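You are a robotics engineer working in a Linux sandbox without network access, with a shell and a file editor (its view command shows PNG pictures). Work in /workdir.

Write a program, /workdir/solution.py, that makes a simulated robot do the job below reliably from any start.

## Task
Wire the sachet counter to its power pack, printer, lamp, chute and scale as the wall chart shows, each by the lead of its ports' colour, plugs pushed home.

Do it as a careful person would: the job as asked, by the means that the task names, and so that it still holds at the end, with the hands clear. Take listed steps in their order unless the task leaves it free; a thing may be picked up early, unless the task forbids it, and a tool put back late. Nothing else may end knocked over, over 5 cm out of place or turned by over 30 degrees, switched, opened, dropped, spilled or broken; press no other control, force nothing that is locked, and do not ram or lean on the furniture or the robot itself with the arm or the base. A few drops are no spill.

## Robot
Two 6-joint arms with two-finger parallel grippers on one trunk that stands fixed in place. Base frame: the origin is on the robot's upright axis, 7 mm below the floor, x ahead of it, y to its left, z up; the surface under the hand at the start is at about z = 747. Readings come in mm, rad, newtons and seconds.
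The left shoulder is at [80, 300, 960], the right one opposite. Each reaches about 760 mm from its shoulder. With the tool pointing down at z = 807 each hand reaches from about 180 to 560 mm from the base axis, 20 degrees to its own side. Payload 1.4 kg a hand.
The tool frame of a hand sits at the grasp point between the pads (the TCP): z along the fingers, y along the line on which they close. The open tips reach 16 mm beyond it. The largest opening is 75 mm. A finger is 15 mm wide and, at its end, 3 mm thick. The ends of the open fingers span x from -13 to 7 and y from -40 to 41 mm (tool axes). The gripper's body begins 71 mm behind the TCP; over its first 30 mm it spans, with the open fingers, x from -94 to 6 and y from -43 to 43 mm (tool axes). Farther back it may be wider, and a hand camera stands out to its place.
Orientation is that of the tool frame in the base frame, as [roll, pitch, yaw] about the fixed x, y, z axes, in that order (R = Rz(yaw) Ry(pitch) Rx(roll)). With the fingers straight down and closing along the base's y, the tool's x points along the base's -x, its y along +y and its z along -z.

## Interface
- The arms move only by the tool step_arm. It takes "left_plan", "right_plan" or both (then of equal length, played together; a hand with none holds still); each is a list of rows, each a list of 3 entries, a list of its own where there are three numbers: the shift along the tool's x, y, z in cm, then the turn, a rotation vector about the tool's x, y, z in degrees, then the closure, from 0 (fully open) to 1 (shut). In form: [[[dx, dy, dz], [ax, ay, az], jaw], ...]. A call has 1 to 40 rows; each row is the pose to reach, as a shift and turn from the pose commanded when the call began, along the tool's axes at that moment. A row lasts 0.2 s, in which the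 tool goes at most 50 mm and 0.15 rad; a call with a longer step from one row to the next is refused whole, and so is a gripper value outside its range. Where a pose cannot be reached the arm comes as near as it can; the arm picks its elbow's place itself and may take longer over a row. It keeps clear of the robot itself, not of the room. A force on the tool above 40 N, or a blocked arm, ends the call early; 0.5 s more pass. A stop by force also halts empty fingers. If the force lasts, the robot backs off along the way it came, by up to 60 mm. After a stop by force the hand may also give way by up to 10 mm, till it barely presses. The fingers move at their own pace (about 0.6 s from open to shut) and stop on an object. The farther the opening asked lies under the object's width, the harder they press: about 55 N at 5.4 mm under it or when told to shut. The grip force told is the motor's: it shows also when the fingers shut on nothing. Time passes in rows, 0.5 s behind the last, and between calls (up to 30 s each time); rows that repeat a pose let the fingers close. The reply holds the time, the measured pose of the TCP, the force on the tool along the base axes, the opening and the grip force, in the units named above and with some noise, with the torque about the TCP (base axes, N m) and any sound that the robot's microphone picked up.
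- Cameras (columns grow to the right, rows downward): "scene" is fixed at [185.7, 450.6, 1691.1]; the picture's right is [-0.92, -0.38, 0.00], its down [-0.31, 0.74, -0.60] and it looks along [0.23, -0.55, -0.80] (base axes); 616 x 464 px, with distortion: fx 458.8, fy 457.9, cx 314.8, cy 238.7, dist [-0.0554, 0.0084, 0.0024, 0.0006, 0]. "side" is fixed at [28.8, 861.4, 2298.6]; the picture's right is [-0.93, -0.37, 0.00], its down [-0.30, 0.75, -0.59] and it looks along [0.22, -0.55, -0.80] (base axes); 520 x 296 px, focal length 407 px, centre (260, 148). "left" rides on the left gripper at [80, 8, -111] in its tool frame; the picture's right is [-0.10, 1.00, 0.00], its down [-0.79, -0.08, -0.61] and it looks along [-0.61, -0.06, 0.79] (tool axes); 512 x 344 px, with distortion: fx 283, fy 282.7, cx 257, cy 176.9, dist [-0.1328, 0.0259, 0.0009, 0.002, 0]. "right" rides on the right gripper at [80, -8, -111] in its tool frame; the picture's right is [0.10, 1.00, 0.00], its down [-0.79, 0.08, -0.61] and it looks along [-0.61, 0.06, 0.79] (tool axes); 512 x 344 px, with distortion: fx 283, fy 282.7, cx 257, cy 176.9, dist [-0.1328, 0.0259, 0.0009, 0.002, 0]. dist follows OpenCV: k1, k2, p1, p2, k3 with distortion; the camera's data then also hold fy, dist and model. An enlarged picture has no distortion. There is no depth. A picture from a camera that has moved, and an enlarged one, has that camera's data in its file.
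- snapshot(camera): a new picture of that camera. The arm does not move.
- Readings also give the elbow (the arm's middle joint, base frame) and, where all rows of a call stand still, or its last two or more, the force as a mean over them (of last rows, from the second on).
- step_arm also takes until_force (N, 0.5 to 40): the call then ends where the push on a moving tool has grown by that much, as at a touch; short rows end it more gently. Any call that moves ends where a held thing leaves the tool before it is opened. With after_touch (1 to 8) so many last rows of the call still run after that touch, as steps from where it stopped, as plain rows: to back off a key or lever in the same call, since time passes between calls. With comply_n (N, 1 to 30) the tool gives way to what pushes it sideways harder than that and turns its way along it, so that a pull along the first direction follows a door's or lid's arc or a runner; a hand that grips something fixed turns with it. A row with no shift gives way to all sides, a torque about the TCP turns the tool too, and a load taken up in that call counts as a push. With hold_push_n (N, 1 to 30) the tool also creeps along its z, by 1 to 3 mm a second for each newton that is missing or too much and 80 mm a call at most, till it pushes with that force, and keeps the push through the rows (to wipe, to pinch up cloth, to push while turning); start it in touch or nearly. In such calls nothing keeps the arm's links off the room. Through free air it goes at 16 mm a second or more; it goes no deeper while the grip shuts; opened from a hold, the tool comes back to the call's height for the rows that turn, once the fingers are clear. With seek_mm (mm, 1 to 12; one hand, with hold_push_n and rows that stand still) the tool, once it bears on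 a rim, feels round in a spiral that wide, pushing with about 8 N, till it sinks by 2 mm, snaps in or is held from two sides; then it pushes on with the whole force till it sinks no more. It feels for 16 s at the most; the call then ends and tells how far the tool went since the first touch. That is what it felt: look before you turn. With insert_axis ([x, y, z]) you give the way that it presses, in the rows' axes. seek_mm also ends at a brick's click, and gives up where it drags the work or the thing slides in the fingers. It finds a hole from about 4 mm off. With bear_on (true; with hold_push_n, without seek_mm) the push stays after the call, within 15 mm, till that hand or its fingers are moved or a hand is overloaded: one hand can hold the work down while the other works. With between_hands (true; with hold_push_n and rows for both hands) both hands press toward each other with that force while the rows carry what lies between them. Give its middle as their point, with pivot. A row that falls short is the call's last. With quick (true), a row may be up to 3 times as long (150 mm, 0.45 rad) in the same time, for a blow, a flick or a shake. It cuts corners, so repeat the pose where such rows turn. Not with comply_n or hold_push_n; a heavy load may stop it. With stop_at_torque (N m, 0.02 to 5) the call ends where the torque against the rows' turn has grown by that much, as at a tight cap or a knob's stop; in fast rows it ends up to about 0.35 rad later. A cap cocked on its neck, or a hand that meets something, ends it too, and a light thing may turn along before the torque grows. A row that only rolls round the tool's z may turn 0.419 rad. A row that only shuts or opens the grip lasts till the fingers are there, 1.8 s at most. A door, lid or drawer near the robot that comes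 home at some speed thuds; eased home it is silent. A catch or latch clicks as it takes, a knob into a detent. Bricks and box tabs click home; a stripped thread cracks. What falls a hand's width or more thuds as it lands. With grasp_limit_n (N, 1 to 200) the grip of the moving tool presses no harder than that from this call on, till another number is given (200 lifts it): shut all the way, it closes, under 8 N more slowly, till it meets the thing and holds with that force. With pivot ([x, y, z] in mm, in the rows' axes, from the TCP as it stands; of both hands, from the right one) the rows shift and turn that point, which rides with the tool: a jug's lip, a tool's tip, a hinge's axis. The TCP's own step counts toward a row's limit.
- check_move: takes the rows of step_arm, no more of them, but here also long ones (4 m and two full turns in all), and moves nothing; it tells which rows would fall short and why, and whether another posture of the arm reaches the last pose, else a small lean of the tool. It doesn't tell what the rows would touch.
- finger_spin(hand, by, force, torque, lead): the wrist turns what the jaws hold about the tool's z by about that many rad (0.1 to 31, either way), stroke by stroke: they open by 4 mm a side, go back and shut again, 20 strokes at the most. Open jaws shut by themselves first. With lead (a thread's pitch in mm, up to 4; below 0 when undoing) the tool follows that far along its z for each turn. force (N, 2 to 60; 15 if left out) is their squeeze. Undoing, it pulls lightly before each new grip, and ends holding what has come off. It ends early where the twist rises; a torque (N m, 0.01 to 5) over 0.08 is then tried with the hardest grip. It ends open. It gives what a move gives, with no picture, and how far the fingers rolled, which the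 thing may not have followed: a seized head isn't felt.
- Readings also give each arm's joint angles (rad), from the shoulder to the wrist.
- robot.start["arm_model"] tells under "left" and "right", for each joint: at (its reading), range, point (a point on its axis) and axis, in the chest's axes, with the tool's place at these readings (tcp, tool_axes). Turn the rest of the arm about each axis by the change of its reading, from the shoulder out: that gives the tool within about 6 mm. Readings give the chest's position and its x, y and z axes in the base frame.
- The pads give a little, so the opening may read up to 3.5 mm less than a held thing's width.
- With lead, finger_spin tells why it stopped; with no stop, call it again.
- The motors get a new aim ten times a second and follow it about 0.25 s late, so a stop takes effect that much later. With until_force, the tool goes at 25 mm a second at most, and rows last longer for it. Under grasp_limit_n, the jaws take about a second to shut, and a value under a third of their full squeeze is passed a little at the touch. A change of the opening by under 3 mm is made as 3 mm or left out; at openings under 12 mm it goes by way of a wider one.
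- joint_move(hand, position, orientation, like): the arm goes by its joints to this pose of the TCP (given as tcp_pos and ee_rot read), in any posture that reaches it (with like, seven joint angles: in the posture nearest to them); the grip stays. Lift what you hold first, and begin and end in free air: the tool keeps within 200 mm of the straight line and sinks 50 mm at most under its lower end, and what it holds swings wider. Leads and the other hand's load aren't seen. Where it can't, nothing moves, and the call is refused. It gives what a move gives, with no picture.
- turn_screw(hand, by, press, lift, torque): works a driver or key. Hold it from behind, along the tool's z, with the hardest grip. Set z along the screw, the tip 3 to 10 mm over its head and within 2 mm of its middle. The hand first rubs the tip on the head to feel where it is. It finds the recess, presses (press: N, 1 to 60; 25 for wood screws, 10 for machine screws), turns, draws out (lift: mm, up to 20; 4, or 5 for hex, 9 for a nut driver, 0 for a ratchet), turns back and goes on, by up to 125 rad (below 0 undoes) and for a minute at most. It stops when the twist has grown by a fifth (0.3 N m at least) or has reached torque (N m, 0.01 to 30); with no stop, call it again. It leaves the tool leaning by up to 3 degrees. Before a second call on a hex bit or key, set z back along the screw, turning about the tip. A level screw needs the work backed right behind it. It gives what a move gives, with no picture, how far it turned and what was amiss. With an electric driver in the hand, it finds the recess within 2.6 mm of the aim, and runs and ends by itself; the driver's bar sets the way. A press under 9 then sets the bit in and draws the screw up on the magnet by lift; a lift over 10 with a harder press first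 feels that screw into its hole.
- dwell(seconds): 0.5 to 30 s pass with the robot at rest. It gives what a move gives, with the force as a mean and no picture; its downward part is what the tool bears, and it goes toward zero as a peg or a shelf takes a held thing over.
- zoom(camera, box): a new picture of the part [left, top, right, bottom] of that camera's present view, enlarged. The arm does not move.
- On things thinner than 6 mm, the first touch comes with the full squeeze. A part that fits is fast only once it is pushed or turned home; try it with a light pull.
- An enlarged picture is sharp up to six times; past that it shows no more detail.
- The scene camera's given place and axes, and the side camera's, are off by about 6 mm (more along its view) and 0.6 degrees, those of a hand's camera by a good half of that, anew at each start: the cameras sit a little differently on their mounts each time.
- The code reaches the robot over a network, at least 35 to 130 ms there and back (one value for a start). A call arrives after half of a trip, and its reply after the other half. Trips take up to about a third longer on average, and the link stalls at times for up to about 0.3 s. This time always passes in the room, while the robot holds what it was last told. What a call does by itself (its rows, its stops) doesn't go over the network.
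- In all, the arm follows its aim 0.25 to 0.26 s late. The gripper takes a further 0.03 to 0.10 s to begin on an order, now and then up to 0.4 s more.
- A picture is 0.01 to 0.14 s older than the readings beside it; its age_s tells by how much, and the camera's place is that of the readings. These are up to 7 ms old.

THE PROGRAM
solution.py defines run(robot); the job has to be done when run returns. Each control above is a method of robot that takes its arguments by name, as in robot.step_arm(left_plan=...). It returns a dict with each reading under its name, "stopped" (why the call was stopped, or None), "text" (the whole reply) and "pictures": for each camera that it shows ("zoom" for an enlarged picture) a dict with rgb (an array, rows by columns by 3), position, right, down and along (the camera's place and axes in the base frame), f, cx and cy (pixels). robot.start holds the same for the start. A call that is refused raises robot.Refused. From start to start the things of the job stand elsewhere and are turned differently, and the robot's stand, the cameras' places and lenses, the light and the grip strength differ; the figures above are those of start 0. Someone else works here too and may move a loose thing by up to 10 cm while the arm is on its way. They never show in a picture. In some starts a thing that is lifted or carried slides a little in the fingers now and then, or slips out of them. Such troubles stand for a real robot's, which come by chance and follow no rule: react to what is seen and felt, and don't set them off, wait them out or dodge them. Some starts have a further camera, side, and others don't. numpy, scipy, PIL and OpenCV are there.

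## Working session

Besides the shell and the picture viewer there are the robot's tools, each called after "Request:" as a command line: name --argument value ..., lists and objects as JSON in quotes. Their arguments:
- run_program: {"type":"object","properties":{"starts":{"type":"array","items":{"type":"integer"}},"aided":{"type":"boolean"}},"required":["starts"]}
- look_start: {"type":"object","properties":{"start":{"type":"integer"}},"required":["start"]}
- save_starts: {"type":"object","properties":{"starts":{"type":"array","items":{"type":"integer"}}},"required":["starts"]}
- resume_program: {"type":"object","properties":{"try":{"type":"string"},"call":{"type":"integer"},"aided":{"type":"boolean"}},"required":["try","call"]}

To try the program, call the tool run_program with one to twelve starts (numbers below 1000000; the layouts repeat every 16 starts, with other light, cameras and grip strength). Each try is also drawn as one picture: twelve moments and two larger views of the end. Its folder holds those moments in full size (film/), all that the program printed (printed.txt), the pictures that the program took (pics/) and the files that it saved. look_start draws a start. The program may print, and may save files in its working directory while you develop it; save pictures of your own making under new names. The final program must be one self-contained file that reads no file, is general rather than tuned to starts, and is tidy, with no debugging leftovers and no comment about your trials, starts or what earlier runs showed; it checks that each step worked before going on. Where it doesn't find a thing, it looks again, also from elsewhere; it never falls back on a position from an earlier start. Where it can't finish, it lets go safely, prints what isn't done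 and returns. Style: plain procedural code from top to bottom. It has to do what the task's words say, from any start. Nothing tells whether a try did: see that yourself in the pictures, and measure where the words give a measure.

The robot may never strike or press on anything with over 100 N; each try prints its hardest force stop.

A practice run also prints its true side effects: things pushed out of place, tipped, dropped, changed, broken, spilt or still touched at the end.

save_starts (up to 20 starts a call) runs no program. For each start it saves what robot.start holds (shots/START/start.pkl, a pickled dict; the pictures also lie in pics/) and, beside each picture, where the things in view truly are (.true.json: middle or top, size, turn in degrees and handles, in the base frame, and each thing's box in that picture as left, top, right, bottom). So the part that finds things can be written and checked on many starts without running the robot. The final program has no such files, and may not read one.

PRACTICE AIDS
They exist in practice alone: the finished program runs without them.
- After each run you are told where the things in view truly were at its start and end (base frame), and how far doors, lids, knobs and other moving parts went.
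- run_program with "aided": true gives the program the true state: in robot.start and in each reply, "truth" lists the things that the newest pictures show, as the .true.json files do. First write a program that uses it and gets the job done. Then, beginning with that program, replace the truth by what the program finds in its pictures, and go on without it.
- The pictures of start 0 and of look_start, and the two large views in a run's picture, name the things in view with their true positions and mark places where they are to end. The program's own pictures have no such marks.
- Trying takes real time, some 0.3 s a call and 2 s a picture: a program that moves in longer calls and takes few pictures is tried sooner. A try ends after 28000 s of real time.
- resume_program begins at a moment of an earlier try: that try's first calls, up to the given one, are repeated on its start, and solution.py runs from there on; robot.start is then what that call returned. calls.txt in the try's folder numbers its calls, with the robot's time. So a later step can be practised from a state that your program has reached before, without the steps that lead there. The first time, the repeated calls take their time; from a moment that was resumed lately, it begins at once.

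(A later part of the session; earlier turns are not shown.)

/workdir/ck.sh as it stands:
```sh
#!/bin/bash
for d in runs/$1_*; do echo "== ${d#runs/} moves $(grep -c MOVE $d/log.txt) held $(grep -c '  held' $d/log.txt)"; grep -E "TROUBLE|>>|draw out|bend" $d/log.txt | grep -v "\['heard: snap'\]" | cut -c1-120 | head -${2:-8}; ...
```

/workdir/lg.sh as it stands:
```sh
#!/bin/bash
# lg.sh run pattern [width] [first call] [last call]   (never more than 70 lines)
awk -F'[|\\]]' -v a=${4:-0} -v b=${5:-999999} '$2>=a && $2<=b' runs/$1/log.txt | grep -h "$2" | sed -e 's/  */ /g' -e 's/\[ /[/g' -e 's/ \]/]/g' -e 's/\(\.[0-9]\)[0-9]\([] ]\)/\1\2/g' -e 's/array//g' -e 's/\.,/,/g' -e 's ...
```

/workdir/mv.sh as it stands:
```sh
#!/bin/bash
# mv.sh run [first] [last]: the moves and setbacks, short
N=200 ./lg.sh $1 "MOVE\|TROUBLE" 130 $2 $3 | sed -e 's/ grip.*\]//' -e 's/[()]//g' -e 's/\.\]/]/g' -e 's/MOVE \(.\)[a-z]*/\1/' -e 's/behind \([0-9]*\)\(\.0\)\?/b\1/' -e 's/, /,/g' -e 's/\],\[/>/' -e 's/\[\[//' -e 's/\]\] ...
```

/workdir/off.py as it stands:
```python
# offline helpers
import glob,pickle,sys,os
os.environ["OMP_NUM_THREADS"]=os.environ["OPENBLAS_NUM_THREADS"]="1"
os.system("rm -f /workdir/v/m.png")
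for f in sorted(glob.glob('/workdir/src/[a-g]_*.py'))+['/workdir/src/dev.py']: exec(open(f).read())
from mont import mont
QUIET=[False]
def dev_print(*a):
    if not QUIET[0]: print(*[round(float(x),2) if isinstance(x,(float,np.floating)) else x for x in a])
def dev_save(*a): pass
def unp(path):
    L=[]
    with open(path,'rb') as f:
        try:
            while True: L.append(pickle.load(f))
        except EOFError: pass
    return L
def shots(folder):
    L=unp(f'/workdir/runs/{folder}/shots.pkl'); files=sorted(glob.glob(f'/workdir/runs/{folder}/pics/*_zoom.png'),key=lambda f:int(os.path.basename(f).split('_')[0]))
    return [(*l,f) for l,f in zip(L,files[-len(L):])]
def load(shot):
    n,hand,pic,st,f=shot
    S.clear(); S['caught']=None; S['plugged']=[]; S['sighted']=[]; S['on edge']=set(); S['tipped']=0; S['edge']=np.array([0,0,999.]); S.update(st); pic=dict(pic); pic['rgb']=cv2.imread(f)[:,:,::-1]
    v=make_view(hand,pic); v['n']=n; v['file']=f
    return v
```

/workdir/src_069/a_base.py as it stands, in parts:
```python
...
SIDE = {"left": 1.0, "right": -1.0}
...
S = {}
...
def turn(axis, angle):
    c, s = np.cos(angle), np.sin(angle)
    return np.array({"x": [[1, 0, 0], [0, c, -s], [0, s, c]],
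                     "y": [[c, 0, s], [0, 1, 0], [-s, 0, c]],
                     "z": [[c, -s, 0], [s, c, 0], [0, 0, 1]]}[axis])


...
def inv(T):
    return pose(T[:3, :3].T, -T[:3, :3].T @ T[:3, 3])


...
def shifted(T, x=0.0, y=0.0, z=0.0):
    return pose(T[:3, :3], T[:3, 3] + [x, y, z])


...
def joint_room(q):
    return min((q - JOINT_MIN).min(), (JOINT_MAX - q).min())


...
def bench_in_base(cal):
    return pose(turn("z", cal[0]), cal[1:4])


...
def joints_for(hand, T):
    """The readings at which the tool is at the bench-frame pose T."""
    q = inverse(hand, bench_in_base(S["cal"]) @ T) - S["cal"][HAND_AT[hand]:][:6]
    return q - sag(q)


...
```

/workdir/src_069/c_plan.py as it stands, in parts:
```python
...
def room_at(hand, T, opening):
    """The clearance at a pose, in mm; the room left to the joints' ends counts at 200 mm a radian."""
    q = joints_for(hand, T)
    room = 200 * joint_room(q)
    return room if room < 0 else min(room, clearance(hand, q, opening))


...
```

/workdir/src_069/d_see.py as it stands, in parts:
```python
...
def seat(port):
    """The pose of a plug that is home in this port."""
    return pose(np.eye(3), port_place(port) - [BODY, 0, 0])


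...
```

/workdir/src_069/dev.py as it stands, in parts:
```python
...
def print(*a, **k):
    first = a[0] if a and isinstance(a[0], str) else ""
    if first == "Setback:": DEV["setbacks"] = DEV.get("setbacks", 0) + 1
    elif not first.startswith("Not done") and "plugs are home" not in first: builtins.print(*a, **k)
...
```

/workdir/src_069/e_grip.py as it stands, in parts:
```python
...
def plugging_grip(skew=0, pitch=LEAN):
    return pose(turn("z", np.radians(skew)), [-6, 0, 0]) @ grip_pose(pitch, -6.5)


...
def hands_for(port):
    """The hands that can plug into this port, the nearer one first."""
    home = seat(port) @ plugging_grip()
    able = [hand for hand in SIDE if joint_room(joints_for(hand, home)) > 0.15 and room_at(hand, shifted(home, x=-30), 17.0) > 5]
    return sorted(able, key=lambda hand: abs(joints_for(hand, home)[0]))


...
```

Request:
run_program --starts '[7012,7013,7014,7015,7017,7024,7026,7028,7029,7030,7031,7033]'

```text
start 7012: the program ran to its end; ended at 1177 s after 1009 calls; force stops 0; side effects: none; picture: runs/069_start7012/film.png
truly, at the start (base frame, mm): black lead middle [275.0, 197.0, 739.0]; black plug middle [337.0, 383.0, 743.0], turned -54.0 degrees; black plug middle [296.0, -15.0, 743.0], turned -174.0 degrees; white lead middle [426.0, 105.0, 742.0]; white plug middle [369.0, 289.0, 743.0], turned 48.0 degrees; white plug middle [413.0, -107.0, 743.0], turned -180.0 degrees; yellow lead middle [196.0, -22.0, 738.0]; yellow plug middle [250.0, 186.0, 743.0], turned -8.0 degrees; yellow plug middle [221.0, -216.0, 743.0], turned -129.0 degrees; red lead middle [438.0, 47.0, 740.0]; red plug middle [462.0, 262.0, 743.0], turned -13.0 degrees; red plug middle [455.0, -169.0, 743.0],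 turned -168.0 degrees; blue lead middle [447.0, 134.0, 739.0]; blue plug middle [405.0, 347.0, 743.0], turned 13.0 degrees; blue plug middle [462.0, -81.0, 743.0], turned 174.0 degrees
truly, at the end (base frame, mm): black lead middle [358.0, 268.0, 757.0]; black plug middle [456.0, 375.0, 777.0], turned -87.0 degrees; black plug middle [468.0, 177.0, 777.0], turned -86.0 degrees; white lead middle [357.0, 200.0, 755.0]; white plug middle [462.0, 272.0, 776.0], turned -87.0 degrees; white plug middle [470.0, 127.0, 777.0], turned -86.0 degrees; yellow lead middle [404.0, -47.0, 757.0]; yellow plug middle [476.0, 78.0, 777.0], turned -86.0 degrees; yellow plug middle [486.0, -92.0, 776.0], turned -86.0 degrees; red lead middle [380.0, -71.0, 755.0]; red plug middle [479.0, 28.0, 777.0], turned -87.0 degrees; red plug middle [492.0, -179.0, 777.0], turned -86.0 degrees; blue lead middle [400.0, -164.0, 759.0]; blue plug middle [482.0, -22.0, 777.0], turned -86.0 degrees; blue plug middle [498.0, -297.0, 777.0], turned -87.0 degrees; large check weight middle [460.0, 463.0, 769.0], turned 3.0 degrees
home 10 plugged 10 setbacks 0

start 7013: the program ran to its end; ended at 1147 s after 955 calls; force stops 0; side effects: none; picture: runs/069_start7013/film.png
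truly, at the start (base frame, mm): black lead middle [270.0, 15.0, 746.0]; black plug middle [326.0, 224.0, 748.0], turned -14.0 degrees; black plug middle [231.0, -196.0, 748.0], turned 176.0 degrees; white lead middle [397.0, -49.0, 744.0]; white plug middle [421.0, 165.0, 748.0], turned -7.0 degrees; white plug middle [372.0, -263.0, 748.0], turned 173.0 degrees; yellow lead middle [268.0, -96.0, 745.0]; yellow plug middle [279.0, 121.0, 748.0], turned -3.0 degrees; yellow plug middle [228.0, -309.0, 748.0], turned 162.0 degrees; red lead middle [412.0, 37.0, 747.0]; red plug middle [504.0, 226.0, 748.0], turned -28.0 degrees; red plug middle [435.0, -155.0, 749.0], turned -141.0 degrees; blue lead middle [374.0, -92.0, 745.0]; blue plug middle [369.0, 118.0, 748.0], turned 29.0 degrees; blue plug middle [285.0, -267.0, 748.0], turned 107.0 degrees; large check weight middle [528.0, 357.0, 774.0], turned -6.0 degrees
truly, at the end (base frame, mm): black lead middle [397.0, 178.0, 763.0]; black plug middle [510.0, 270.0, 782.0], turned -96.0 degrees; black plug middle [491.0, 73.0, 782.0], turned -95.0 degrees; white lead middle [385.0, 96.0, 759.0]; white plug middle [499.0, 168.0, 782.0], turned -95.0 degrees; white plug middle [485.0, 24.0, 781.0], turned -95.0 degrees; yellow lead middle [366.0, -95.0, 762.0]; yellow plug middle [483.0, -26.0, 782.0], turned -96.0 degrees; yellow plug middle [467.0, -196.0, 782.0], turned -95.0 degrees; red lead middle [364.0, -169.0, 760.0]; red plug middle [478.0, -76.0, 782.0], turned -95.0 degrees; red plug middle [458.0, -282.0, 782.0], turned -96.0 degrees; blue lead middle [369.0, -248.0, 763.0]; blue plug middle [473.0, -126.0, 782.0], turned -95.0 degrees; blue plug middle [446.0, -400.0, 782.0], turned -96.0 degrees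; large check weight middle [528.0, 357.0, 774.0], turned -6.0 degrees
home 10 plugged 10 setbacks 0

start 7014: the program ran to its end; ended at 1129 s after 960 calls; force stops 0; side effects: none; picture: runs/069_start7014/film.png
truly, at the start (base frame, mm): black lead middle [436.0, 150.0, 747.0]; black plug middle [407.0, 349.0, 749.0], turned -25.0 degrees; black plug middle [536.0, -37.0, 749.0], turned -146.0 degrees; white lead middle [377.0, 47.0, 748.0]; white plug middle [362.0, 240.0, 749.0], turned 6.0 degrees; white plug middle [485.0, -115.0, 749.0], turned -121.0 degrees; yellow lead middle [280.0, 48.0, 746.0]; yellow plug middle [280.0, 248.0, 749.0], turned -41.0 degrees; yellow plug middle [368.0, -147.0, 749.0], turned -145.0 degrees; red lead middle [479.0, 2.0, 746.0]; red plug middle [361.0, 181.0, 752.0], turned 44.0 degrees; red plug middle [543.0, -203.0, 749.0], turned -167.0 degrees; blue lead middle [376.0, 21.0, 745.0]; blue plug middle [333.0, 232.0, 749.0], turned 19.0 degrees; blue plug middle [411.0, -193.0, 749.0], turned -168.0 degrees; large check weight middle [438.0, 487.0, 775.0], turned 13.0 degrees
truly, at the end (base frame, mm): black lead middle [371.0, 279.0, 766.0]; black plug middle [449.0, 399.0, 783.0], turned -77.0 degrees; black plug middle [494.0, 206.0, 783.0], turned -76.0 degrees; white lead middle [386.0, 197.0, 760.0]; white plug middle [472.0, 298.0, 782.0], turned -75.0 degrees; white plug middle [506.0, 157.0, 783.0], turned -76.0 degrees; yellow lead middle [432.0, -2.0, 763.0]; yellow plug middle [520.0, 109.0, 783.0], turned -77.0 degrees; yellow plug middle [559.0, -56.0, 783.0], turned -77.0 degrees; red lead middle [453.0, -67.0, 761.0]; red plug middle [531.0, 61.0, 783.0], turned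 -77.0 degrees; red plug middle [579.0, -141.0, 783.0], turned -76.0 degrees; blue lead middle [483.0, -142.0, 765.0]; blue plug middle [542.0, 12.0, 782.0], turned -76.0 degrees; blue plug middle [606.0, -256.0, 783.0], turned -77.0 degrees; large check weight middle [438.0, 487.0, 775.0], turned 13.0 degrees
home 10 plugged 10 setbacks 0

start 7015: the program ran to its end; ended at 1097 s after 909 calls; force stops 0; side effects: none; picture: runs/069_start7015/film.png
truly, at the start (base frame, mm): black lead middle [423.0, 242.0, 753.0]; black plug middle [415.0, 429.0, 755.0], turned 53.0 degrees; black plug middle [317.0, 62.0, 755.0], turned 142.0 degrees; white lead middle [394.0, 228.0, 752.0]; white plug middle [376.0, 422.0, 755.0], turned -21.0 degrees; white plug middle [450.0, 38.0, 755.0], turned -174.0 degrees; yellow lead middle [246.0, 99.0, 751.0]; yellow plug middle [291.0, 270.0, 755.0], turned -64.0 degrees; yellow plug middle [350.0, -77.0, 755.0], turned -126.0 degrees; red lead middle [493.0, 92.0, 751.0]; red plug middle [494.0, 308.0, 755.0], turned -4.0 degrees; red plug middle [548.0, -115.0, 755.0], turned -153.0 degrees; blue lead middle [375.0, 150.0, 751.0]; blue plug middle [289.0, 341.0, 755.0], turned 43.0 degrees; blue plug middle [433.0, -53.0, 755.0], turned -142.0 degrees; large check weight middle [457.0, 573.0, 780.0], turned 9.0 degrees
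truly, at the end (base frame, mm): black lead middle [373.0, 376.0, 768.0]; black plug middle [461.0, 485.0, 788.0], turned -81.0 degrees; black plug middle [491.0, 289.0, 788.0], turned -81.0 degrees; white lead middle [379.0, 294.0, 767.0]; white plug middle [476.0, 383.0, 788.0], turned -82.0 degrees; white plug middle [498.0, 239.0, 789.0], turned -81.0 degrees; yellow lead middle [411.0, 93.0, 768.0]; yellow plug middle [508.0, 191.0, 788.0], turned -82.0 degrees; yellow plug middle [534.0, 23.0, 788.0], turned -81.0 degrees; red lead middle [445.0, 18.0, 770.0]; red plug middle [516.0, 141.0, 788.0], turned 98.0 degrees; red plug middle [547.0, -63.0, 788.0], turned 99.0 degrees; blue lead middle [454.0, -54.0, 767.0]; blue plug middle [523.0, 92.0, 788.0], turned -81.0 degrees; blue plug middle [564.0, -180.0, 788.0], turned -81.0 degrees; large check weight middle [457.0, 573.0, 780.0], turned 9.0 degrees
home 10 plugged 10 setbacks 0

start 7017: the program ran to its end; ended at 1340 s after 1065 calls; force stops 0; side effects: none; picture: runs/069_start7017/film.png
truly, at the start (base frame, mm): black lead middle [373.0, 165.0, 738.0]; black plug middle [377.0, 362.0, 742.0], turned 36.0 degrees; black plug middle [297.0, -33.0, 742.0], turned 162.0 degrees; white lead middle [398.0, 125.0, 740.0]; white plug middle [448.0, 331.0, 742.0], turned -12.0 degrees; white plug middle [427.0, -74.0, 742.0], turned -138.0 degrees; yellow lead middle [283.0, 36.0, 738.0]; yellow plug middle [305.0, 247.0, 742.0], turned -8.0 degrees; yellow plug middle [357.0, -152.0, 742.0], turned -134.0 degrees; red lead middle [485.0, 174.0, 739.0]; red plug middle [482.0, 388.0, 742.0], turned 1.0 degrees; red plug middle [429.0, -29.0, 742.0], turned 152.0 degrees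; blue lead middle [489.0, 42.0, 738.0]; blue plug middle [468.0, 258.0, 742.0], turned 6.0 degrees; blue plug middle [510.0, -175.0, 742.0], turned -174.0 degrees; large check weight middle [476.0, 524.0, 768.0], turned 6.0 degrees
truly, at the end (base frame, mm): black lead middle [381.0, 329.0, 756.0]; black plug middle [475.0, 436.0, 776.0], turned -84.0 degrees; black plug middle [495.0, 239.0, 776.0], turned -84.0 degrees; white lead middle [382.0, 255.0, 754.0]; white plug middle [485.0, 333.0, 775.0], turned -85.0 degrees; white plug middle [499.0, 189.0, 775.0], turned -84.0 degrees; yellow lead middle [406.0, 42.0, 755.0]; yellow plug middle [507.0, 139.0, 775.0], turned -85.0 degrees; yellow plug middle [523.0, -30.0, 776.0], turned -84.0 degrees; red lead middle [416.0, -18.0, 754.0]; red plug middle [511.0, 89.0, 776.0], turned -84.0 degrees; red plug middle [532.0, -117.0, 776.0], turned -84.0 degrees; blue lead middle [438.0, -107.0, 758.0]; blue plug middle [516.0, 40.0, 776.0], turned -84.0 degrees; blue plug middle [543.0, -234.0, 776.0], turned -85.0 degrees; large check weight middle [476.0, 524.0, 768.0], turned 6.0 degrees
home 10 plugged 10 setbacks 0

start 7024: the program ran to its end; ended at 1260 s after 1086 calls; force stops 0; side effects: none; picture: runs/069_start7024/film.png
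truly, at the start (base frame, mm): black lead middle [291.0, 24.0, 750.0]; black plug middle [366.0, 216.0, 753.0], turned -2.0 degrees; black plug middle [212.0, -173.0, 753.0], turned 161.0 degrees; white lead middle [375.0, 27.0, 749.0]; white plug middle [389.0, 238.0, 753.0], turned 11.0 degrees; white plug middle [320.0, -181.0, 753.0], turned 169.0 degrees; yellow lead middle [230.0, -98.0, 750.0]; yellow plug middle [181.0, -308.0, 753.0], turned 180.0 degrees; red lead middle [397.0, -138.0, 749.0]; red plug middle [445.0, 74.0, 753.0], turned -13.0 degrees; red plug middle [375.0, -354.0, 753.0], turned -180.0 degrees; blue lead middle [286.0, -120.0, 749.0]; blue plug middle [343.0, 85.0, 753.0], turned -8.0 degrees; blue plug middle [281.0, -327.0, 753.0], turned -162.0 degrees; large check weight middle [531.0, 323.0, 779.0], turned -12.0 degrees; large check weight middle [541.0, 376.0, 779.0], turned -12.0 degrees
truly, at the end (base frame, mm): black lead middle [393.0, 180.0, 768.0]; black plug middle [504.0, 239.0, 787.0], turned -102.0 degrees; black plug middle [464.0, 45.0, 788.0], turned -102.0 degrees; white lead middle [363.0, 99.0, 765.0]; white plug middle [483.0, 138.0, 786.0], turned -102.0 degrees; white plug middle [454.0, -4.0, 787.0], turned -102.0 degrees; yellow lead middle [320.0, -119.0, 768.0]; yellow plug middle [446.0, -54.0, 787.0], turned -102.0 degrees; yellow plug middle [412.0, -220.0, 787.0], turned -101.0 degrees; red lead middle [314.0, -180.0, 765.0]; red plug middle [436.0, -103.0, 787.0], turned -102.0 degrees; red plug middle [394.0, -306.0, 787.0], turned -102.0 degrees; blue lead middle [306.0, -268.0, 769.0]; blue plug middle [425.0, -152.0, 787.0], turned -101.0 degrees; blue plug middle [370.0, -420.0, 787.0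], turned -103.0 degrees; large check weight middle [531.0, 323.0, 779.0], turned -12.0 degrees
home 10 plugged 10 setbacks 0

start 7026: the program ran to its end; ended at 1550 s after 1274 calls; force stops 0; side effects: none; picture: runs/069_start7026/film.png
truly, at the start (base frame, mm): black lead middle [414.0, 50.0, 742.0]; black plug middle [360.0, 251.0, 746.0], turned 32.0 degrees; black plug middle [403.0, -163.0, 746.0], turned 171.0 degrees; white lead middle [454.0, -103.0, 742.0]; white plug middle [450.0, 110.0, 746.0], turned -4.0 degrees; white plug middle [468.0, -317.0, 746.0], turned 178.0 degrees; yellow lead middle [198.0, -87.0, 742.0]; yellow plug middle [252.0, 112.0, 746.0], turned -27.0 degrees; yellow plug middle [266.0, -274.0, 746.0], turned -144.0 degrees; red lead middle [468.0, -16.0, 744.0]; red plug middle [483.0, 201.0, 746.0], turned -1.0 degrees; red plug middle [426.0, -229.0, 746.0], turned 162.0 degrees; blue lead middle [358.0, -74.0, 742.0]; blue plug middle [402.0, 131.0, 746.0], turned -6.0 degrees; blue plug middle [397.0, -270.0, 746.0], turned -147.0 degrees; large check weight middle [490.0, 376.0, 771.0], turned -1.0 degrees
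truly, at the end (base frame, mm): black lead middle [372.0, 191.0, 760.0]; black plug middle [479.0, 288.0, 779.0], turned -91.0 degrees; black plug middle [475.0, 90.0, 779.0], turned -91.0 degrees; white lead middle [365.0, 114.0, 758.0]; white plug middle [477.0, 186.0, 779.0], turned -92.0 degrees; white plug middle [474.0, 40.0, 779.0], turned -91.0 degrees; yellow lead middle [365.0, -99.0, 759.0]; yellow plug middle [476.0, -10.0, 780.0], turned -91.0 degrees; yellow plug middle [472.0, -180.0, 780.0], turned -91.0 degrees; red lead middle [372.0, -171.0, 757.0]; red plug middle [474.0, -60.0, 779.0], turned -91.0 degrees; red plug middle [470.0, -267.0, 779.0], turned -91.0 degrees; blue lead middle [386.0, -257.0, 765.0]; blue plug middle [473.0, -110.0, 779.0], turned -91.0 degrees; blue plug middle [468.0, -385.0, 780.0], turned -92.0 degrees; large check weight middle [490.0, 376.0, 771.0], turned -1.0 degrees
home 10 plugged 10 setbacks 2

start 7028: the program ran to its end; ended at 1083 s after 901 calls; force stops 0; side effects: none; picture: runs/069_start7028/film.png
truly, at the start (base frame, mm): black lead middle [275.0, 197.0, 739.0]; black plug middle [337.0, 383.0, 743.0], turned -54.0 degrees; black plug middle [296.0, -15.0, 743.0], turned -174.0 degrees; white lead middle [426.0, 105.0, 742.0]; white plug middle [369.0, 289.0, 743.0], turned 48.0 degrees; white plug middle [413.0, -107.0, 743.0], turned -180.0 degrees; yellow lead middle [196.0, -22.0, 738.0]; yellow plug middle [250.0, 186.0, 743.0], turned -8.0 degrees; yellow plug middle [221.0, -216.0, 743.0], turned -129.0 degrees; red lead middle [438.0, 47.0, 740.0]; red plug middle [462.0, 262.0, 743.0], turned -13.0 degrees; red plug middle [455.0, -169.0, 743.0], turned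 -168.0 degrees; blue lead middle [447.0, 134.0, 739.0]; blue plug middle [405.0, 347.0, 743.0], turned 13.0 degrees; blue plug middle [462.0, -81.0, 743.0], turned 174.0 degrees; large check weight middle [460.0, 463.0, 769.0], turned 3.0 degrees
truly, at the end (base frame, mm): black lead middle [358.0, 266.0, 758.0]; black plug middle [456.0, 375.0, 777.0], turned -87.0 degrees; black plug middle [468.0, 177.0, 777.0], turned -87.0 degrees; white lead middle [357.0, 197.0, 755.0]; white plug middle [462.0, 273.0, 777.0], turned -88.0 degrees; white plug middle [471.0, 128.0, 776.0], turned -87.0 degrees; yellow lead middle [371.0, -5.0, 756.0]; yellow plug middle [476.0, 78.0, 777.0], turned -86.0 degrees; yellow plug middle [487.0, -92.0, 777.0], turned -86.0 degrees; red lead middle [397.0, -81.0, 754.0]; red plug middle [479.0, 28.0, 777.0], turned -87.0 degrees; red plug middle [492.0, -179.0, 777.0], turned -86.0 degrees; blue lead middle [399.0, -161.0, 755.0]; blue plug middle [482.0, -22.0, 776.0], turned -86.0 degrees; blue plug middle [498.0, -297.0, 776.0], turned -87.0 degrees; large check weight middle [460.0, 463.0, 769.0], turned 3.0 degrees
home 10 plugged 10 setbacks 0

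start 7029: the program ran to its end; ended at 1349 s after 1098 calls; force stops 0; side effects: none; picture: runs/069_start7029/film.png
truly, at the start (base frame, mm): black lead middle [270.0, 15.0, 746.0]; black plug middle [326.0, 224.0, 748.0], turned -14.0 degrees; black plug middle [231.0, -196.0, 748.0], turned 176.0 degrees; white lead middle [397.0, -49.0, 744.0]; white plug middle [421.0, 165.0, 748.0], turned -7.0 degrees; white plug middle [372.0, -263.0, 748.0], turned 173.0 degrees; yellow lead middle [268.0, -96.0, 745.0]; yellow plug middle [279.0, 121.0, 748.0], turned -3.0 degrees; yellow plug middle [228.0, -309.0, 748.0], turned 162.0 degrees; red lead middle [412.0, 37.0, 747.0]; red plug middle [504.0, 226.0, 748.0], turned -28.0 degrees; red plug middle [435.0, -155.0, 749.0], turned -141.0 degrees; blue lead middle [374.0, -92.0, 745.0]; blue plug middle [369.0, 118.0, 748.0], turned 29.0 degrees; blue plug middle [285.0, -267.0, 748.0], turned 107.0 degrees; large check weight middle [528.0, 357.0, 774.0], turned -6.0 degrees
truly, at the end (base frame, mm): black lead middle [397.0, 183.0, 760.0]; black plug middle [510.0, 271.0, 782.0], turned -96.0 degrees; black plug middle [491.0, 73.0, 782.0], turned -95.0 degrees; white lead middle [385.0, 94.0, 759.0]; white plug middle [500.0, 168.0, 782.0], turned -96.0 degrees; white plug middle [485.0, 24.0, 782.0], turned -95.0 degrees; yellow lead middle [366.0, -96.0, 761.0]; yellow plug middle [483.0, -26.0, 782.0], turned -96.0 degrees; yellow plug middle [467.0, -196.0, 782.0], turned -95.0 degrees; red lead middle [364.0, -172.0, 760.0]; red plug middle [478.0, -76.0, 782.0], turned -96.0 degrees; red plug middle [458.0, -282.0, 782.0], turned -96.0 degrees; blue lead middle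 [368.0, -249.0, 763.0]; blue plug middle [473.0, -126.0, 782.0], turned -96.0 degrees; blue plug middle [446.0, -399.0, 782.0], turned -96.0 degrees; large check weight middle [528.0, 357.0, 774.0], turned -6.0 degrees
home 10 plugged 10 setbacks 0

start 7030: the program ran to its end; ended at 1061 s after 885 calls; force stops 0; side effects: none; picture: runs/069_start7030/film.png
truly, at the start (base frame, mm): black lead middle [436.0, 150.0, 747.0]; black plug middle [407.0, 349.0, 749.0], turned -25.0 degrees; black plug middle [536.0, -37.0, 749.0], turned -146.0 degrees; white lead middle [377.0, 47.0, 748.0]; white plug middle [362.0, 240.0, 749.0], turned 6.0 degrees; white plug middle [485.0, -115.0, 749.0], turned -121.0 degrees; yellow lead middle [280.0, 48.0, 746.0]; yellow plug middle [280.0, 248.0, 749.0], turned -41.0 degrees; yellow plug middle [368.0, -147.0, 749.0], turned -145.0 degrees; red lead middle [479.0, 2.0, 746.0]; red plug middle [361.0, 181.0, 752.0], turned 44.0 degrees; red plug middle [543.0, -203.0, 749.0], turned -167.0 degrees; blue lead middle [376.0, 21.0, 745.0]; blue plug middle [333.0, 232.0, 749.0], turned 19.0 degrees; blue plug middle [411.0, -193.0, 749.0], turned -168.0 degrees; large check weight middle [438.0, 487.0, 775.0], turned 13.0 degrees
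truly, at the end (base frame, mm): black lead middle [371.0, 278.0, 765.0]; black plug middle [449.0, 399.0, 783.0], turned -77.0 degrees; black plug middle [494.0, 206.0, 783.0], turned -77.0 degrees; white lead middle [385.0, 200.0, 760.0]; white plug middle [472.0, 298.0, 782.0], turned -74.0 degrees; white plug middle [506.0, 157.0, 783.0], turned -76.0 degrees; yellow lead middle [432.0, -2.0, 763.0]; yellow plug middle [520.0, 109.0, 783.0], turned -77.0 degrees; yellow plug middle [559.0, -56.0, 783.0], turned -77.0 degrees; red lead middle [452.0, -63.0, 761.0]; red plug middle [531.0, 61.0, 783.0], turned -78.0 degrees; red plug middle [579.0, -141.0, 783.0], turned -76.0 degrees; blue lead middle [483.0, -141.0, 765.0]; blue plug middle [542.0, 12.0, 783.0], turned -76.0 degrees; blue plug middle [606.0, -256.0, 783.0], turned -77.0 degrees; large check weight middle [438.0, 487.0, 775.0], turned 13.0 degrees
home 10 plugged 10 setbacks 0

start 7031: the program ran to its end; ended at 1568 s after 1316 calls; force stops 0; side effects: none; picture: runs/069_start7031/film.png
truly, at the start (base frame, mm): black lead middle [423.0, 242.0, 753.0]; black plug middle [415.0, 429.0, 755.0], turned 53.0 degrees; black plug middle [317.0, 62.0, 755.0], turned 142.0 degrees; white lead middle [394.0, 228.0, 752.0]; white plug middle [376.0, 422.0, 755.0], turned -21.0 degrees; white plug middle [450.0, 38.0, 755.0], turned -174.0 degrees; yellow lead middle [246.0, 99.0, 751.0]; yellow plug middle [291.0, 270.0, 755.0], turned -64.0 degrees; yellow plug middle [350.0, -77.0, 755.0], turned -126.0 degrees; red lead middle [493.0, 92.0, 751.0]; red plug middle [494.0, 308.0, 755.0], turned -4.0 degrees; red plug middle [548.0, -115.0, 755.0], turned -153.0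 degrees; blue lead middle [375.0, 150.0, 751.0]; blue plug middle [289.0, 341.0, 755.0], turned 43.0 degrees; blue plug middle [433.0, -53.0, 755.0], turned -142.0 degrees; large check weight middle [457.0, 573.0, 780.0], turned 9.0 degrees
truly, at the end (base frame, mm): black lead middle [373.0, 375.0, 768.0]; black plug middle [461.0, 485.0, 788.0], turned -81.0 degrees; black plug middle [491.0, 289.0, 788.0], turned -81.0 degrees; white lead middle [379.0, 307.0, 766.0]; white plug middle [476.0, 383.0, 788.0], turned -81.0 degrees; white plug middle [498.0, 240.0, 788.0], turned -81.0 degrees; yellow lead middle [412.0, 91.0, 767.0]; yellow plug middle [508.0, 191.0, 788.0], turned -82.0 degrees; yellow plug middle [534.0, 23.0, 788.0], turned -81.0 degrees; red lead middle [430.0, 19.0, 767.0]; red plug middle [516.0, 141.0, 788.0], turned -81.0 degrees; red plug middle [547.0, -63.0, 788.0], turned -82.0 degrees; blue lead middle [458.0, -52.0, 770.0]; blue plug middle [523.0, 92.0, 789.0], turned -81.0 degrees; blue plug middle [565.0, -180.0, 788.0], turned -81.0 degrees; large check weight middle [457.0, 573.0, 780.0], turned 9.0 degrees
home 10 plugged 10 setbacks 5

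start 7033: the program ran to its end; ended at 1279 s after 1005 calls; force stops 0; side effects: none; picture: runs/069_start7033/film.png
truly, at the start (base frame, mm): black lead middle [373.0, 165.0, 738.0]; black plug middle [377.0, 362.0, 742.0], turned 36.0 degrees; black plug middle [297.0, -33.0, 742.0], turned 162.0 degrees; white lead middle [398.0, 125.0, 740.0]; white plug middle [448.0, 331.0, 742.0], turned -12.0 degrees; white plug middle [427.0, -74.0, 742.0], turned -138.0 degrees; yellow lead middle [283.0, 36.0, 738.0]; yellow plug middle [305.0, 247.0, 742.0], turned -8.0 degrees; yellow plug middle [357.0, -152.0, 742.0], turned -134.0 degrees; red lead middle [485.0, 174.0, 739.0]; red plug middle [482.0, 388.0, 742.0], turned 1.0 degrees; red plug middle [429.0, -29.0, 742.0], turned 152.0 degrees; blue lead middle [489.0, 42.0, 738.0]; blue plug middle [468.0, 258.0, 742.0], turned 6.0 degrees; blue plug middle [510.0, -175.0, 742.0], turned -174.0 degrees; large check weight middle [476.0, 524.0, 768.0], turned 6.0 degrees
truly, at the end (base frame, mm): black lead middle [381.0, 328.0, 755.0]; black plug middle [475.0, 436.0, 776.0], turned -84.0 degrees; black plug middle [495.0, 238.0, 775.0], turned -84.0 degrees; white lead middle [382.0, 251.0, 754.0]; white plug middle [485.0, 333.0, 775.0], turned -85.0 degrees; white plug middle [499.0, 189.0, 775.0], turned -84.0 degrees; yellow lead middle [406.0, 43.0, 755.0]; yellow plug middle [507.0, 139.0, 776.0], turned -84.0 degrees; yellow plug middle [523.0, -30.0, 776.0], turned -84.0 degrees; red lead middle [415.0, -22.0, 756.0]; red plug middle [512.0, 89.0, 776.0], turned -84.0 degrees; red plug middle [532.0, -116.0, 776.0], turned -85.0 degrees; blue lead middle [441.0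, -106.0, 756.0]; blue plug middle [516.0, 40.0, 775.0], turned -84.0 degrees; blue plug middle [543.0, -234.0, 776.0], turned -85.0 degrees; large check weight middle [476.0, 524.0, 768.0], turned 6.0 degrees
home 10 plugged 10 setbacks 2
```

```bash
cd /workdir && ./ck.sh 069; ./mv.sh 069_start7031
```

```text
== 069_start7012 moves 19 held 11
== 069_start7013 moves 18 held 11
== 069_start7014 moves 18 held 11
== 069_start7015 moves 16 held 14
== 069_start7017 moves 21 held 10
== 069_start7024 moves 21 held 13
== 069_start7026 moves 26 held 12
[467.3|385]    >> ["left hand out of reach, approached as far as the arm can: row 1 (row 1: the arm would meet the robot
[470.4|388]    >> ["left hand out of reach, approached as far as the arm can: row 1 (row 1: the arm would meet the robot
[470.4|388] TROUBLE the left arm did not get through 
[927.5|764] TROUBLE another lead is in the way of the blue one 
== 069_start7028 moves 16 held 13
== 069_start7029 moves 21 held 13
== 069_start7030 moves 16 held 11
== 069_start7031 moves 28 held 11
[115.2|101] TROUBLE the red lead does not lie as it seemed to 
[715.2|584] TROUBLE the white lead does not lie as it seemed to 
[1029.2|851] TROUBLE the blue lead does not lie as it seemed to 
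[1113.1|928] TROUBLE the fingers do not hold the blue lead 
[1203.9|1007] TROUBLE the fingers do not hold the blue lead 
== 069_start7033 moves 19 held 10
[368.2|292] TROUBLE the fingers do not hold the blue lead 
[427.4|334]    >> ['stopped in row 3 (right hand): the held thing left the tool; the commanded pose is now the measured 
[427.4|334] TROUBLE the right arm did not get through 

[94] l red 8 b120 -54,-197,-84>-151,-217,-80 122  ! red MOVED 
[125] r red 8 b45 -34,-270,-66>-152,-321,-60 50 
[165] r red 8 b0 -136,-363,-65 4 
[215] l red 3 b105 -105,-51,52>-212,-113,100 33 
[253] l red 3 b120 -215,-113,74>-251,-253,80 33 
[293] r red 3 b0 -231,-133,65 7 
[346] l black 5 b0 -68,249,135>-130,340,100 108 
[385] l black 5 b0 -131,344,100 2 
[440] l black 0 b0 -216,-29,-95 5 
[489] l white 6 b0 -106,254,65 83 
[541] l white 1 b150 -99,-7,-58>-236,163,-80 63 
[578] l white 1 b0 -192,26,-50 5  ! white MOVED 
[607] r white 1 b0 -193,27,-50>-90,15,-40 19 
[648] r yellow 7 b0 -207,-237,-40 121 
[703] l white 1 b0 -86,14,-20 131 
[756] l blue 9 b60 -146,-168,-92>-140,-276,-80 139 
[796] l yellow 2 b0 -213,53,35 6 s12
[848] r blue 9 b45 -144,-284,-23>-124,-381,-40 111  ! blue MOVED 
[874] r blue 9 b60 -153,-270,-80>-220,-351,-80 57 
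[914] r blue 9 b0 -175,-358,20 2  ! MISS blue lead 
[951] r blue 9 b0 -175,-357,20>-190,-310,-40 58 
[991] r blue 9 b0 -198,-320,-45 9  ! MISS blue lead 
[1030] l blue 9 b0 -199,-322,-45>-230,-410,-60 65 
[1070] r blue 9 b0 -232,-382,-35 6 
[1119] l blue 4 b180 -130,-179,98>-161,-262,80 144 
[1156] r blue 4 b165 -172,-239,53>-219,-347,80 60 
[1191] r blue 4 b105 -214,-266,64>-248,-338,80 34 
[1230] r blue 4 b0 -237,-227,60 8 
```

```bash
cd /workdir && lg() { grep -v "  plug \|  end\|steer" runs/$1/log.txt | awk -F'[|\\]]' -v a=$2 -v b=$3 '$2>=a && $2<=b' | cut -c1-330; echo; }; lg 069_start7031 914 928; lg 069_start7031 951 965;  lg 069_start7031 991 1007; lg 069_start7031 1070 1090; lg 069_start7033 275 292;  lg 069_start7026 365 392; lg 068_start7004 605 624;  lg 068_start7004 725 738
```

```text
[1093.6|914] MOVE right blue 9 behind 0 [array([-175., -358.,   20.])] grip [ 0.7  0.  -0.7] 2 
[1103.0|919]   again [0. 3. 3.] 50.0
[1103.0|920]   fit blue [ 0.01 -0.7  -0.52 -3.68 -0.43  0.  ] 0.68
[1103.0|920]   fit blue [ 0.02 -0.87 -0.55 -3.64 -0.44  0.02] 0.68
[1106.1|923]   fit blue [ 5.54  4.43  0.24  0.   -0.26  1.28] 0.68
[1106.1|923]   fit blue [21.    2.19  2.25 -0.04  0.57  2.79] 1.6
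[1111.1|926]   down [-0.11  1.42 -0.1  -2.68 -0.1  -2.91]
[1113.1|928]   shut 19.4 2.51
[1113.1|928] TROUBLE the fingers do not hold the blue lead 

[1132.2|951] MOVE right blue 9 behind 0 [array([-175., -357.,   20.]), array([-190., -310.,  -40.])] grip [ 0.  0. -1.] 58 
[1142.8|956]   again [0. 1. 1.] 50.0
[1150.1|961]   down [0.21 0.06 0.17 0.45 0.81 1.17]
[1151.3|962]   shut 19.4 -0.96

[1182.7|991] MOVE right blue 9 behind 0 [array([-198., -320.,  -45.])] grip [ 0.7  0.  -0.7] 9 
[1191.8|996]   again [ 0.  3. -3.] 50.0
[1191.8|997]   fit blue [-0.    0.06 -3.3  -4.83 -1.33 -0.  ] 0.63
[1191.8|997]   fit blue [-0.01 -1.84 -3.55 -4.38 -1.37  0.01] 0.64
[1195.3|1000]   fit blue [ 2.8   0.82  1.74 -0.    0.94  3.56] 0.47
[1195.3|1000]   fit blue [28.09  2.45  3.41 -0.19  1.67  4.6 ] 1.28
[1201.9|1005]   down [ 0.23  1.26  0.06 -5.95  0.34 -3.59]
[1203.9|1007]   shut 20.3 4.69
[1203.9|1007] TROUBLE the fingers do not hold the blue lead 

[1279.0|1070] MOVE right blue 9 behind 0 [array([-232., -382.,  -35.])] grip [ 0.7  0.  -0.7] 6 
[1285.6|1073]   again [ 0.  4. -2.] 50.0
[1285.6|1074]   fit blue [ 0.01 -0.31 -1.53 -5.09 -0.68 -0.01] 0.93
[1288.4|1077]   fit blue [11.8   0.67  1.45  0.01  2.23  2.57] 1.18
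[1292.8|1080]   down [-0.15  1.26 -0.01 -2.15 -0.82 -1.63]
[1294.7|1082]   shut 16.3 -0.72
[1300.3|1087]   fit blue [-0.72 -1.26  0.34  2.66  0.44  0.2 ] 1.19
[1300.3|1087]   held [-0.71 -1.26  0.34  1.94  0.44  0.2 ] 16.0
[1300.3|1088]   port 9 [ 0.37  0.21 -1.29] {8: 0.91, 9: 0.97}
[1300.3|1088]   lean 0 -4.47

[349.2|283] MOVE right blue 9 behind 0 [array([ -41., -311.,  -90.]), array([-130., -335.,  -20.])] grip [ 0.   0.4 -0.9] 109 
[359.5|286]   again [ 0.  0. -2.] 43.5
[367.0|291]   down [-0.36  0.95 -0.05 -5.38 -0.12 -1.77]
[368.2|292]   shut 0.0 0.95
[368.2|292] TROUBLE the fingers do not hold the blue lead 

[446.6|372] MOVE left white 6 behind 0 [array([-149.,  144.,    5.])] grip [ 0.7  0.  -0.7] 6 
[458.9|377]   again [0. 7. 0.] 19.47
[458.9|378]   fit white [ 0.01  1.39  0.33 -5.95 -0.4  -0.  ] 1.49
[461.7|381]   fit white [ 0.18 -0.25  0.51 -0.02  0.1   2.25] 1.52
[467.3|385]    >> ["left hand out of reach, approached as far as the arm can: row 1 (row 1: the arm would meet the robot's body; short by 3.0 mm and 0.017 rad)"]
[467.3|385]   down [ 0.39  0.54 -0.15 -3.21  0.24 -0.58]
[469.3|387]   shut 16.1 3.15
[470.4|388]    >> ["left hand out of reach, approached as far as the arm can: row 1 (row 1: the arm would meet the robot's body; short by 8.0 mm and 0.0 rad)"]
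[470.4|388] TROUBLE the left arm did not get through 

[731.4|613] MOVE right blue 4 behind 345.0 [array([-141., -124.,   73.]), array([-210., -275.,   80.])] grip [ 0.3 -0.4 -0.9] 424 
[745.5|618]   again [3.83 1.63 3.21] 2.94
[752.9|623]   down [ 0.11  0.02  0.21 -1.06  0.76  1.13]
[754.1|624]   shut 0.0 -0.16
[754.1|624] TROUBLE the fingers do not hold the blue lead 

[881.5|733] MOVE right blue 4 behind 90.0 [array([-199., -121.,   90.]), array([-214., -174.,  100.])] grip [-0.  0. -1.] 45 
[896.1|738]   again [-5.87  1.06  0.11] 4.76
[896.1|738] TROUBLE no room to take the blue lead 
```

```bash
cd /workdir && cat > t84.py <<'E'
exec(open('off.py').read())
seen={}
for f in sorted(glob.glob('runs/06[45689]_start*/shots.pkl')):
    n=int(f.split('start')[1].split('/')[0])
    L=unp(f); seen.setdefault(n%16,[]).append(L[-1][3])
for k in sorted(seen):
    st=seen[k][0]; c=st['cal']; B=inv(bench_in_base(c))
    S.clear(); S.update(st)
    print(k,round(np.degrees(c[0]),1),c[1:4].round(),'robot in bench',B[:2,3].round(),'edge',st['edge'].round(2),c[9:14].round(), [''.join(h[0] for h in hands_for(p)) for p in (5,6,0,1,2,3,4,7,8,9)])
pickle.dump(seen,open('seen.pkl','wb'))
E
python3 t84.py
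```

```text
0 -11.3 [466. -55. 785.] robot in bench [-468.  -37.] edge [ -0.89   0.46 333.  ] [ 297.  195. -170. -257. -376.] ['l', 'l', 'lr', 'lr', 'rl', 'rl', 'rl', 'r', 'r', 'r']
1 5.0 [534.  17. 767.] robot in bench [-533.   29.] edge [ -0.88   0.47 335.  ] [ 297.  195. -170. -257. -375.] ['l', 'l', 'lr', 'lr', 'lr', 'rl', 'rl', 'r', 'r', 'r']
2 -1.0 [487.  -7. 773.] robot in bench [-487.   -1.] edge [ -0.89   0.46 331.  ] [ 298.  195. -170. -257. -375.] ['l', 'l', 'lr', 'lr', 'rl', 'rl', 'rl', 'r', 'r', 'r']
3 4.3 [487.  29. 773.] robot in bench [-488.    8.] edge [ -0.89   0.45 331.  ] [ 298.  195. -170. -257. -375.] ['l', 'l', 'lr', 'lr', 'rl', 'rl', 'rl', 'r', 'r', 'r']
4 4.4 [490.  85. 770.] robot in bench [-495.  -47.] edge [ -0.89   0.45 328.  ] [ 297.  195. -170. -257. -375.] ['l', 'l', 'l', 'lr', 'lr', 'lr', 'rl', 'rl', 'r', 'r']
5 -6.4 [494. -34. 775.] robot in bench [-495.  -20.] edge [ -0.89   0.46 330.  ] [ 297.  195. -170. -257. -375.] ['l', 'l', 'lr', 'lr', 'rl', 'rl', 'rl', 'r', 'r', 'r']
6 10.8 [538.  91. 781.] robot in bench [-546.   12.] edge [ -0.89   0.45 332.  ] [ 298.  195. -170. -257. -375.] ['l', 'l', 'l', 'lr', 'lr', 'lr', 'rl', 'r', 'r', 'r']
7 11.2 [501. 210. 786.] robot in bench [-532. -109.] edge [ -0.89   0.45 329.  ] [ 298.  195. -170. -257. -375.] ['l', 'l', 'l', 'l', 'l', 'lr', 'lr', 'rl', 'rl', 'r']
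8 7.5 [467.  15. 775.] robot in bench [-465.   46.] edge [ -0.89   0.45 328.  ] [ 297.  195. -170. -257. -374.] ['l', 'l', 'lr', 'lr', 'rl', 'rl', 'rl', 'r', 'r', 'r']
9 7.9 [512. 159. 772.] robot in bench [-529.  -87.] edge [ -0.89   0.45 331.  ] [ 298.  195. -170. -257. -375.] ['l', 'l', 'l', 'l', 'lr', 'lr', 'lr', 'rl', 'r', 'r']
10 -3.3 [507.  82. 767.] robot in bench [-501. -111.] edge [ -0.89   0.46 334.  ] [ 297.  195. -170. -257. -376.] ['l', 'l', 'l', 'lr', 'lr', 'lr', 'rl', 'rl', 'r', 'r']
11 1.0 [533.  17. 777.] robot in bench [-533.   -8.] edge [ -0.88   0.47 336.  ] [ 298.  195. -170. -257. -375.] ['l', 'l', 'lr', 'lr', 'lr', 'rl', 'rl', 'r', 'r', 'r']
12 4.6 [478.  -1. 783.] robot in bench [-477.   39.] edge [ -0.89   0.45 331.  ] [ 298.  195. -170. -257. -375.] ['l', 'l', 'lr', 'lr', 'rl', 'rl', 'rl', 'r', 'r', 'r']
13 6.4 [468. 116. 777.] robot in bench [-478.  -63.] edge [ -0.89   0.45 330.  ] [ 298.  195. -170. -257. -375.] ['l', 'l', 'l', 'lr', 'lr', 'lr', 'lr', 'rl', 'r', 'r']
14 -9.1 [472. -42. 780.] robot in bench [-473.  -33.] edge [ -0.88   0.47 333.  ] [ 298.  195. -170. -257. -375.] ['l', 'l', 'lr', 'lr', 'rl', 'rl', 'rl', 'r', 'r', 'r']
15 2.2 [484. -19. 779.] robot in bench [-483.   38.] edge [ -0.89   0.45 333.  ] [ 298.  195. -170. -257. -374.] ['l', 'l', 'lr', 'lr', 'rl', 'rl', 'rl', 'r', 'r', 'r']
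```

```bash
cd /workdir && cat > t85.py <<'E'
exec(open('off.py').read())
seen=pickle.load(open('seen.pkl','rb'))
sts=[s for v in seen.values() for s in v]
for x,y,yaw in itertools.product((-555,-505,-455),(-130,-30,70),(-15,0,15)):
    bad=np.zeros(10); rooms=[]
    for st in sts[::3]:
        S.clear(); S.update(st); S['cal']=st['cal'].copy()
        S['cal'][0]=np.radians(yaw); S['cal'][1:3]=-(turn('z',np.radians(yaw))@[x,y,0])[:2]
        bad+=[not hands_for(p) for p in range(10)]
        rooms.append(min(max(joint_room(joints_for(h,seat(p)@plugging_grip())) for h in SIDE) for p in range(10)))
    print(x,y,yaw,S['cal'][1:3].round(),bad.astype(int) if bad.any() else '',round(min(rooms),2))
E
python3 t85.py
```

```text
-555 -130 -15 [570. -18.]  0.67
-555 -130 0 [555. 130.]  1.02
-555 -130 15 [502. 269.]  0.68
-555 -30 -15 [ 544. -115.]  0.68
-555 -30 0 [555.  30.]  1.02
-555 -30 15 [528. 173.]  0.68
-555 70 -15 [ 518. -211.]  0.67
-555 70 0 [555. -70.]  1.02
-555 70 15 [554.  76.]  0.68
-505 -130 -15 [521.  -5.]  0.46
-505 -130 0 [505. 130.]  0.78
-505 -130 15 [454. 256.] [ 0  0  0  0  0 13  0  0  0  0] 0.47
-505 -30 -15 [ 496. -102.]  0.47
-505 -30 0 [505.  30.]  0.79
-505 -30 15 [480. 160.]  0.47
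-505 70 -15 [ 470. -198.] [ 0  0  0  0  0  0  0  0  0 20] 0.46
-505 70 0 [505. -70.]  0.78
-505 70 15 [506.  63.]  0.47
-455 -130 -15 [473.   8.] [ 0  0  0  0  0  0  0  0  0 15] 0.25
-455 -130 0 [455. 130.]  0.57
-455 -130 15 [406. 243.] [ 6  0  0  0  0 20 20  0  0  0] 0.27
-455 -30 -15 [447. -89.] [ 0  0  0  0  0  0  0  0  7 20] 0.27
-455 -30 0 [455.  30.]  0.57
-455 -30 15 [432. 147.] [ 0  0  0  0  0 20  5  0  0  0] 0.28
-455 70 -15 [ 421. -185.] [ 0  0  0  0  0  0  0 13 20 20] 0.26
-455 70 0 [455. -70.]  0.56
-455 70 15 [458.  50.] [0 0 0 0 0 6 0 0 0 0] 0.27
```

```bash
cd /workdir && cat > t86.py <<'E'
exec(open('off.py').read())
seen=pickle.load(open('seen.pkl','rb'))
sts=[s for v in seen.values() for s in v]
def rooms(p,xs=(-30,)):
    return [round(max(room_at(h,shifted(seat(p)@plugging_grip(),x=x),17.) for h in SIDE)) for x in xs]
for k in sorted(seen):
    out=[]
    for st in seen[k][:3]:
        S.clear(); S.update(st); out.append((round(np.degrees(st['cal'][0]),1),rooms(5),rooms(9)))
    print(k,out)
rng=np.random.default_rng(0); R=[]
for i in range(1500):
    st=sts[i%len(sts)]; x,y,yaw=rng.uniform([-548,-115,-13],[-462,52,13])
    S.clear(); S.update(st); S['cal']=st['cal'].copy()
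    S['cal'][0]=np.radians(yaw); S['cal'][1:3]=-(turn('z',np.radians(yaw))@[x,y,0])[:2]
    R.append(rooms(5)+rooms(9))
R=np.array(R)
for t in (-20,-10,0,5,15,25): print(t,(R<=t).mean(0).round(3))
E
python3 t86.py
```

```text
0 [(-11.3, [18], [8]), (-11.0, [18], [10]), (-11.5, [18], [8])]
1 [(5.0, [17], [17]), (5.0, [17], [17]), (4.7, [17], [17])]
2 [(-1.0, [18], [18]), (-1.1, [18], [18]), (-1.1, [18], [18])]
3 [(4.3, [18], [18]), (4.5, [18], [18]), (4.2, [18], [18])]
4 [(4.4, [18], [17]), (4.3, [18], [17]), (4.3, [18], [17])]
5 [(-6.4, [17], [18]), (-6.6, [17], [18]), (-6.5, [17], [18])]
6 [(10.8, [18], [17]), (10.8, [18], [17]), (11.0, [18], [17])]
7 [(11.2, [18], [17]), (11.2, [18], [17]), (11.2, [18], [17])]
8 [(7.5, [18], [18]), (7.6, [18], [18]), (7.6, [18], [18])]
9 [(7.9, [18], [17]), (7.9, [18], [17]), (7.9, [18], [17])]
10 [(-3.3, [17], [18]), (-3.3, [17], [18]), (-3.3, [17], [18])]
11 [(1.0, [17], [17]), (0.8, [17], [17]), (0.7, [17], [17])]
12 [(4.6, [18], [18]), (4.6, [18], [18]), (4.6, [18], [18])]
13 [(6.4, [18], [17]), (6.5, [18], [17]), (6.4, [18], [17])]
14 [(-9.1, [17], [18]), (-9.0, [17], [18]), (-9.2, [17], [18])]
15 [(2.2, [18], [18]), (2.4, [18], [18]), (2.4, [18], [18])]
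-20 [0. 0.]
-10 [0. 0.]
0 [0.   0.01]
5 [0.   0.01]
15 [0.01 0.02]
25 [1. 1.]
```

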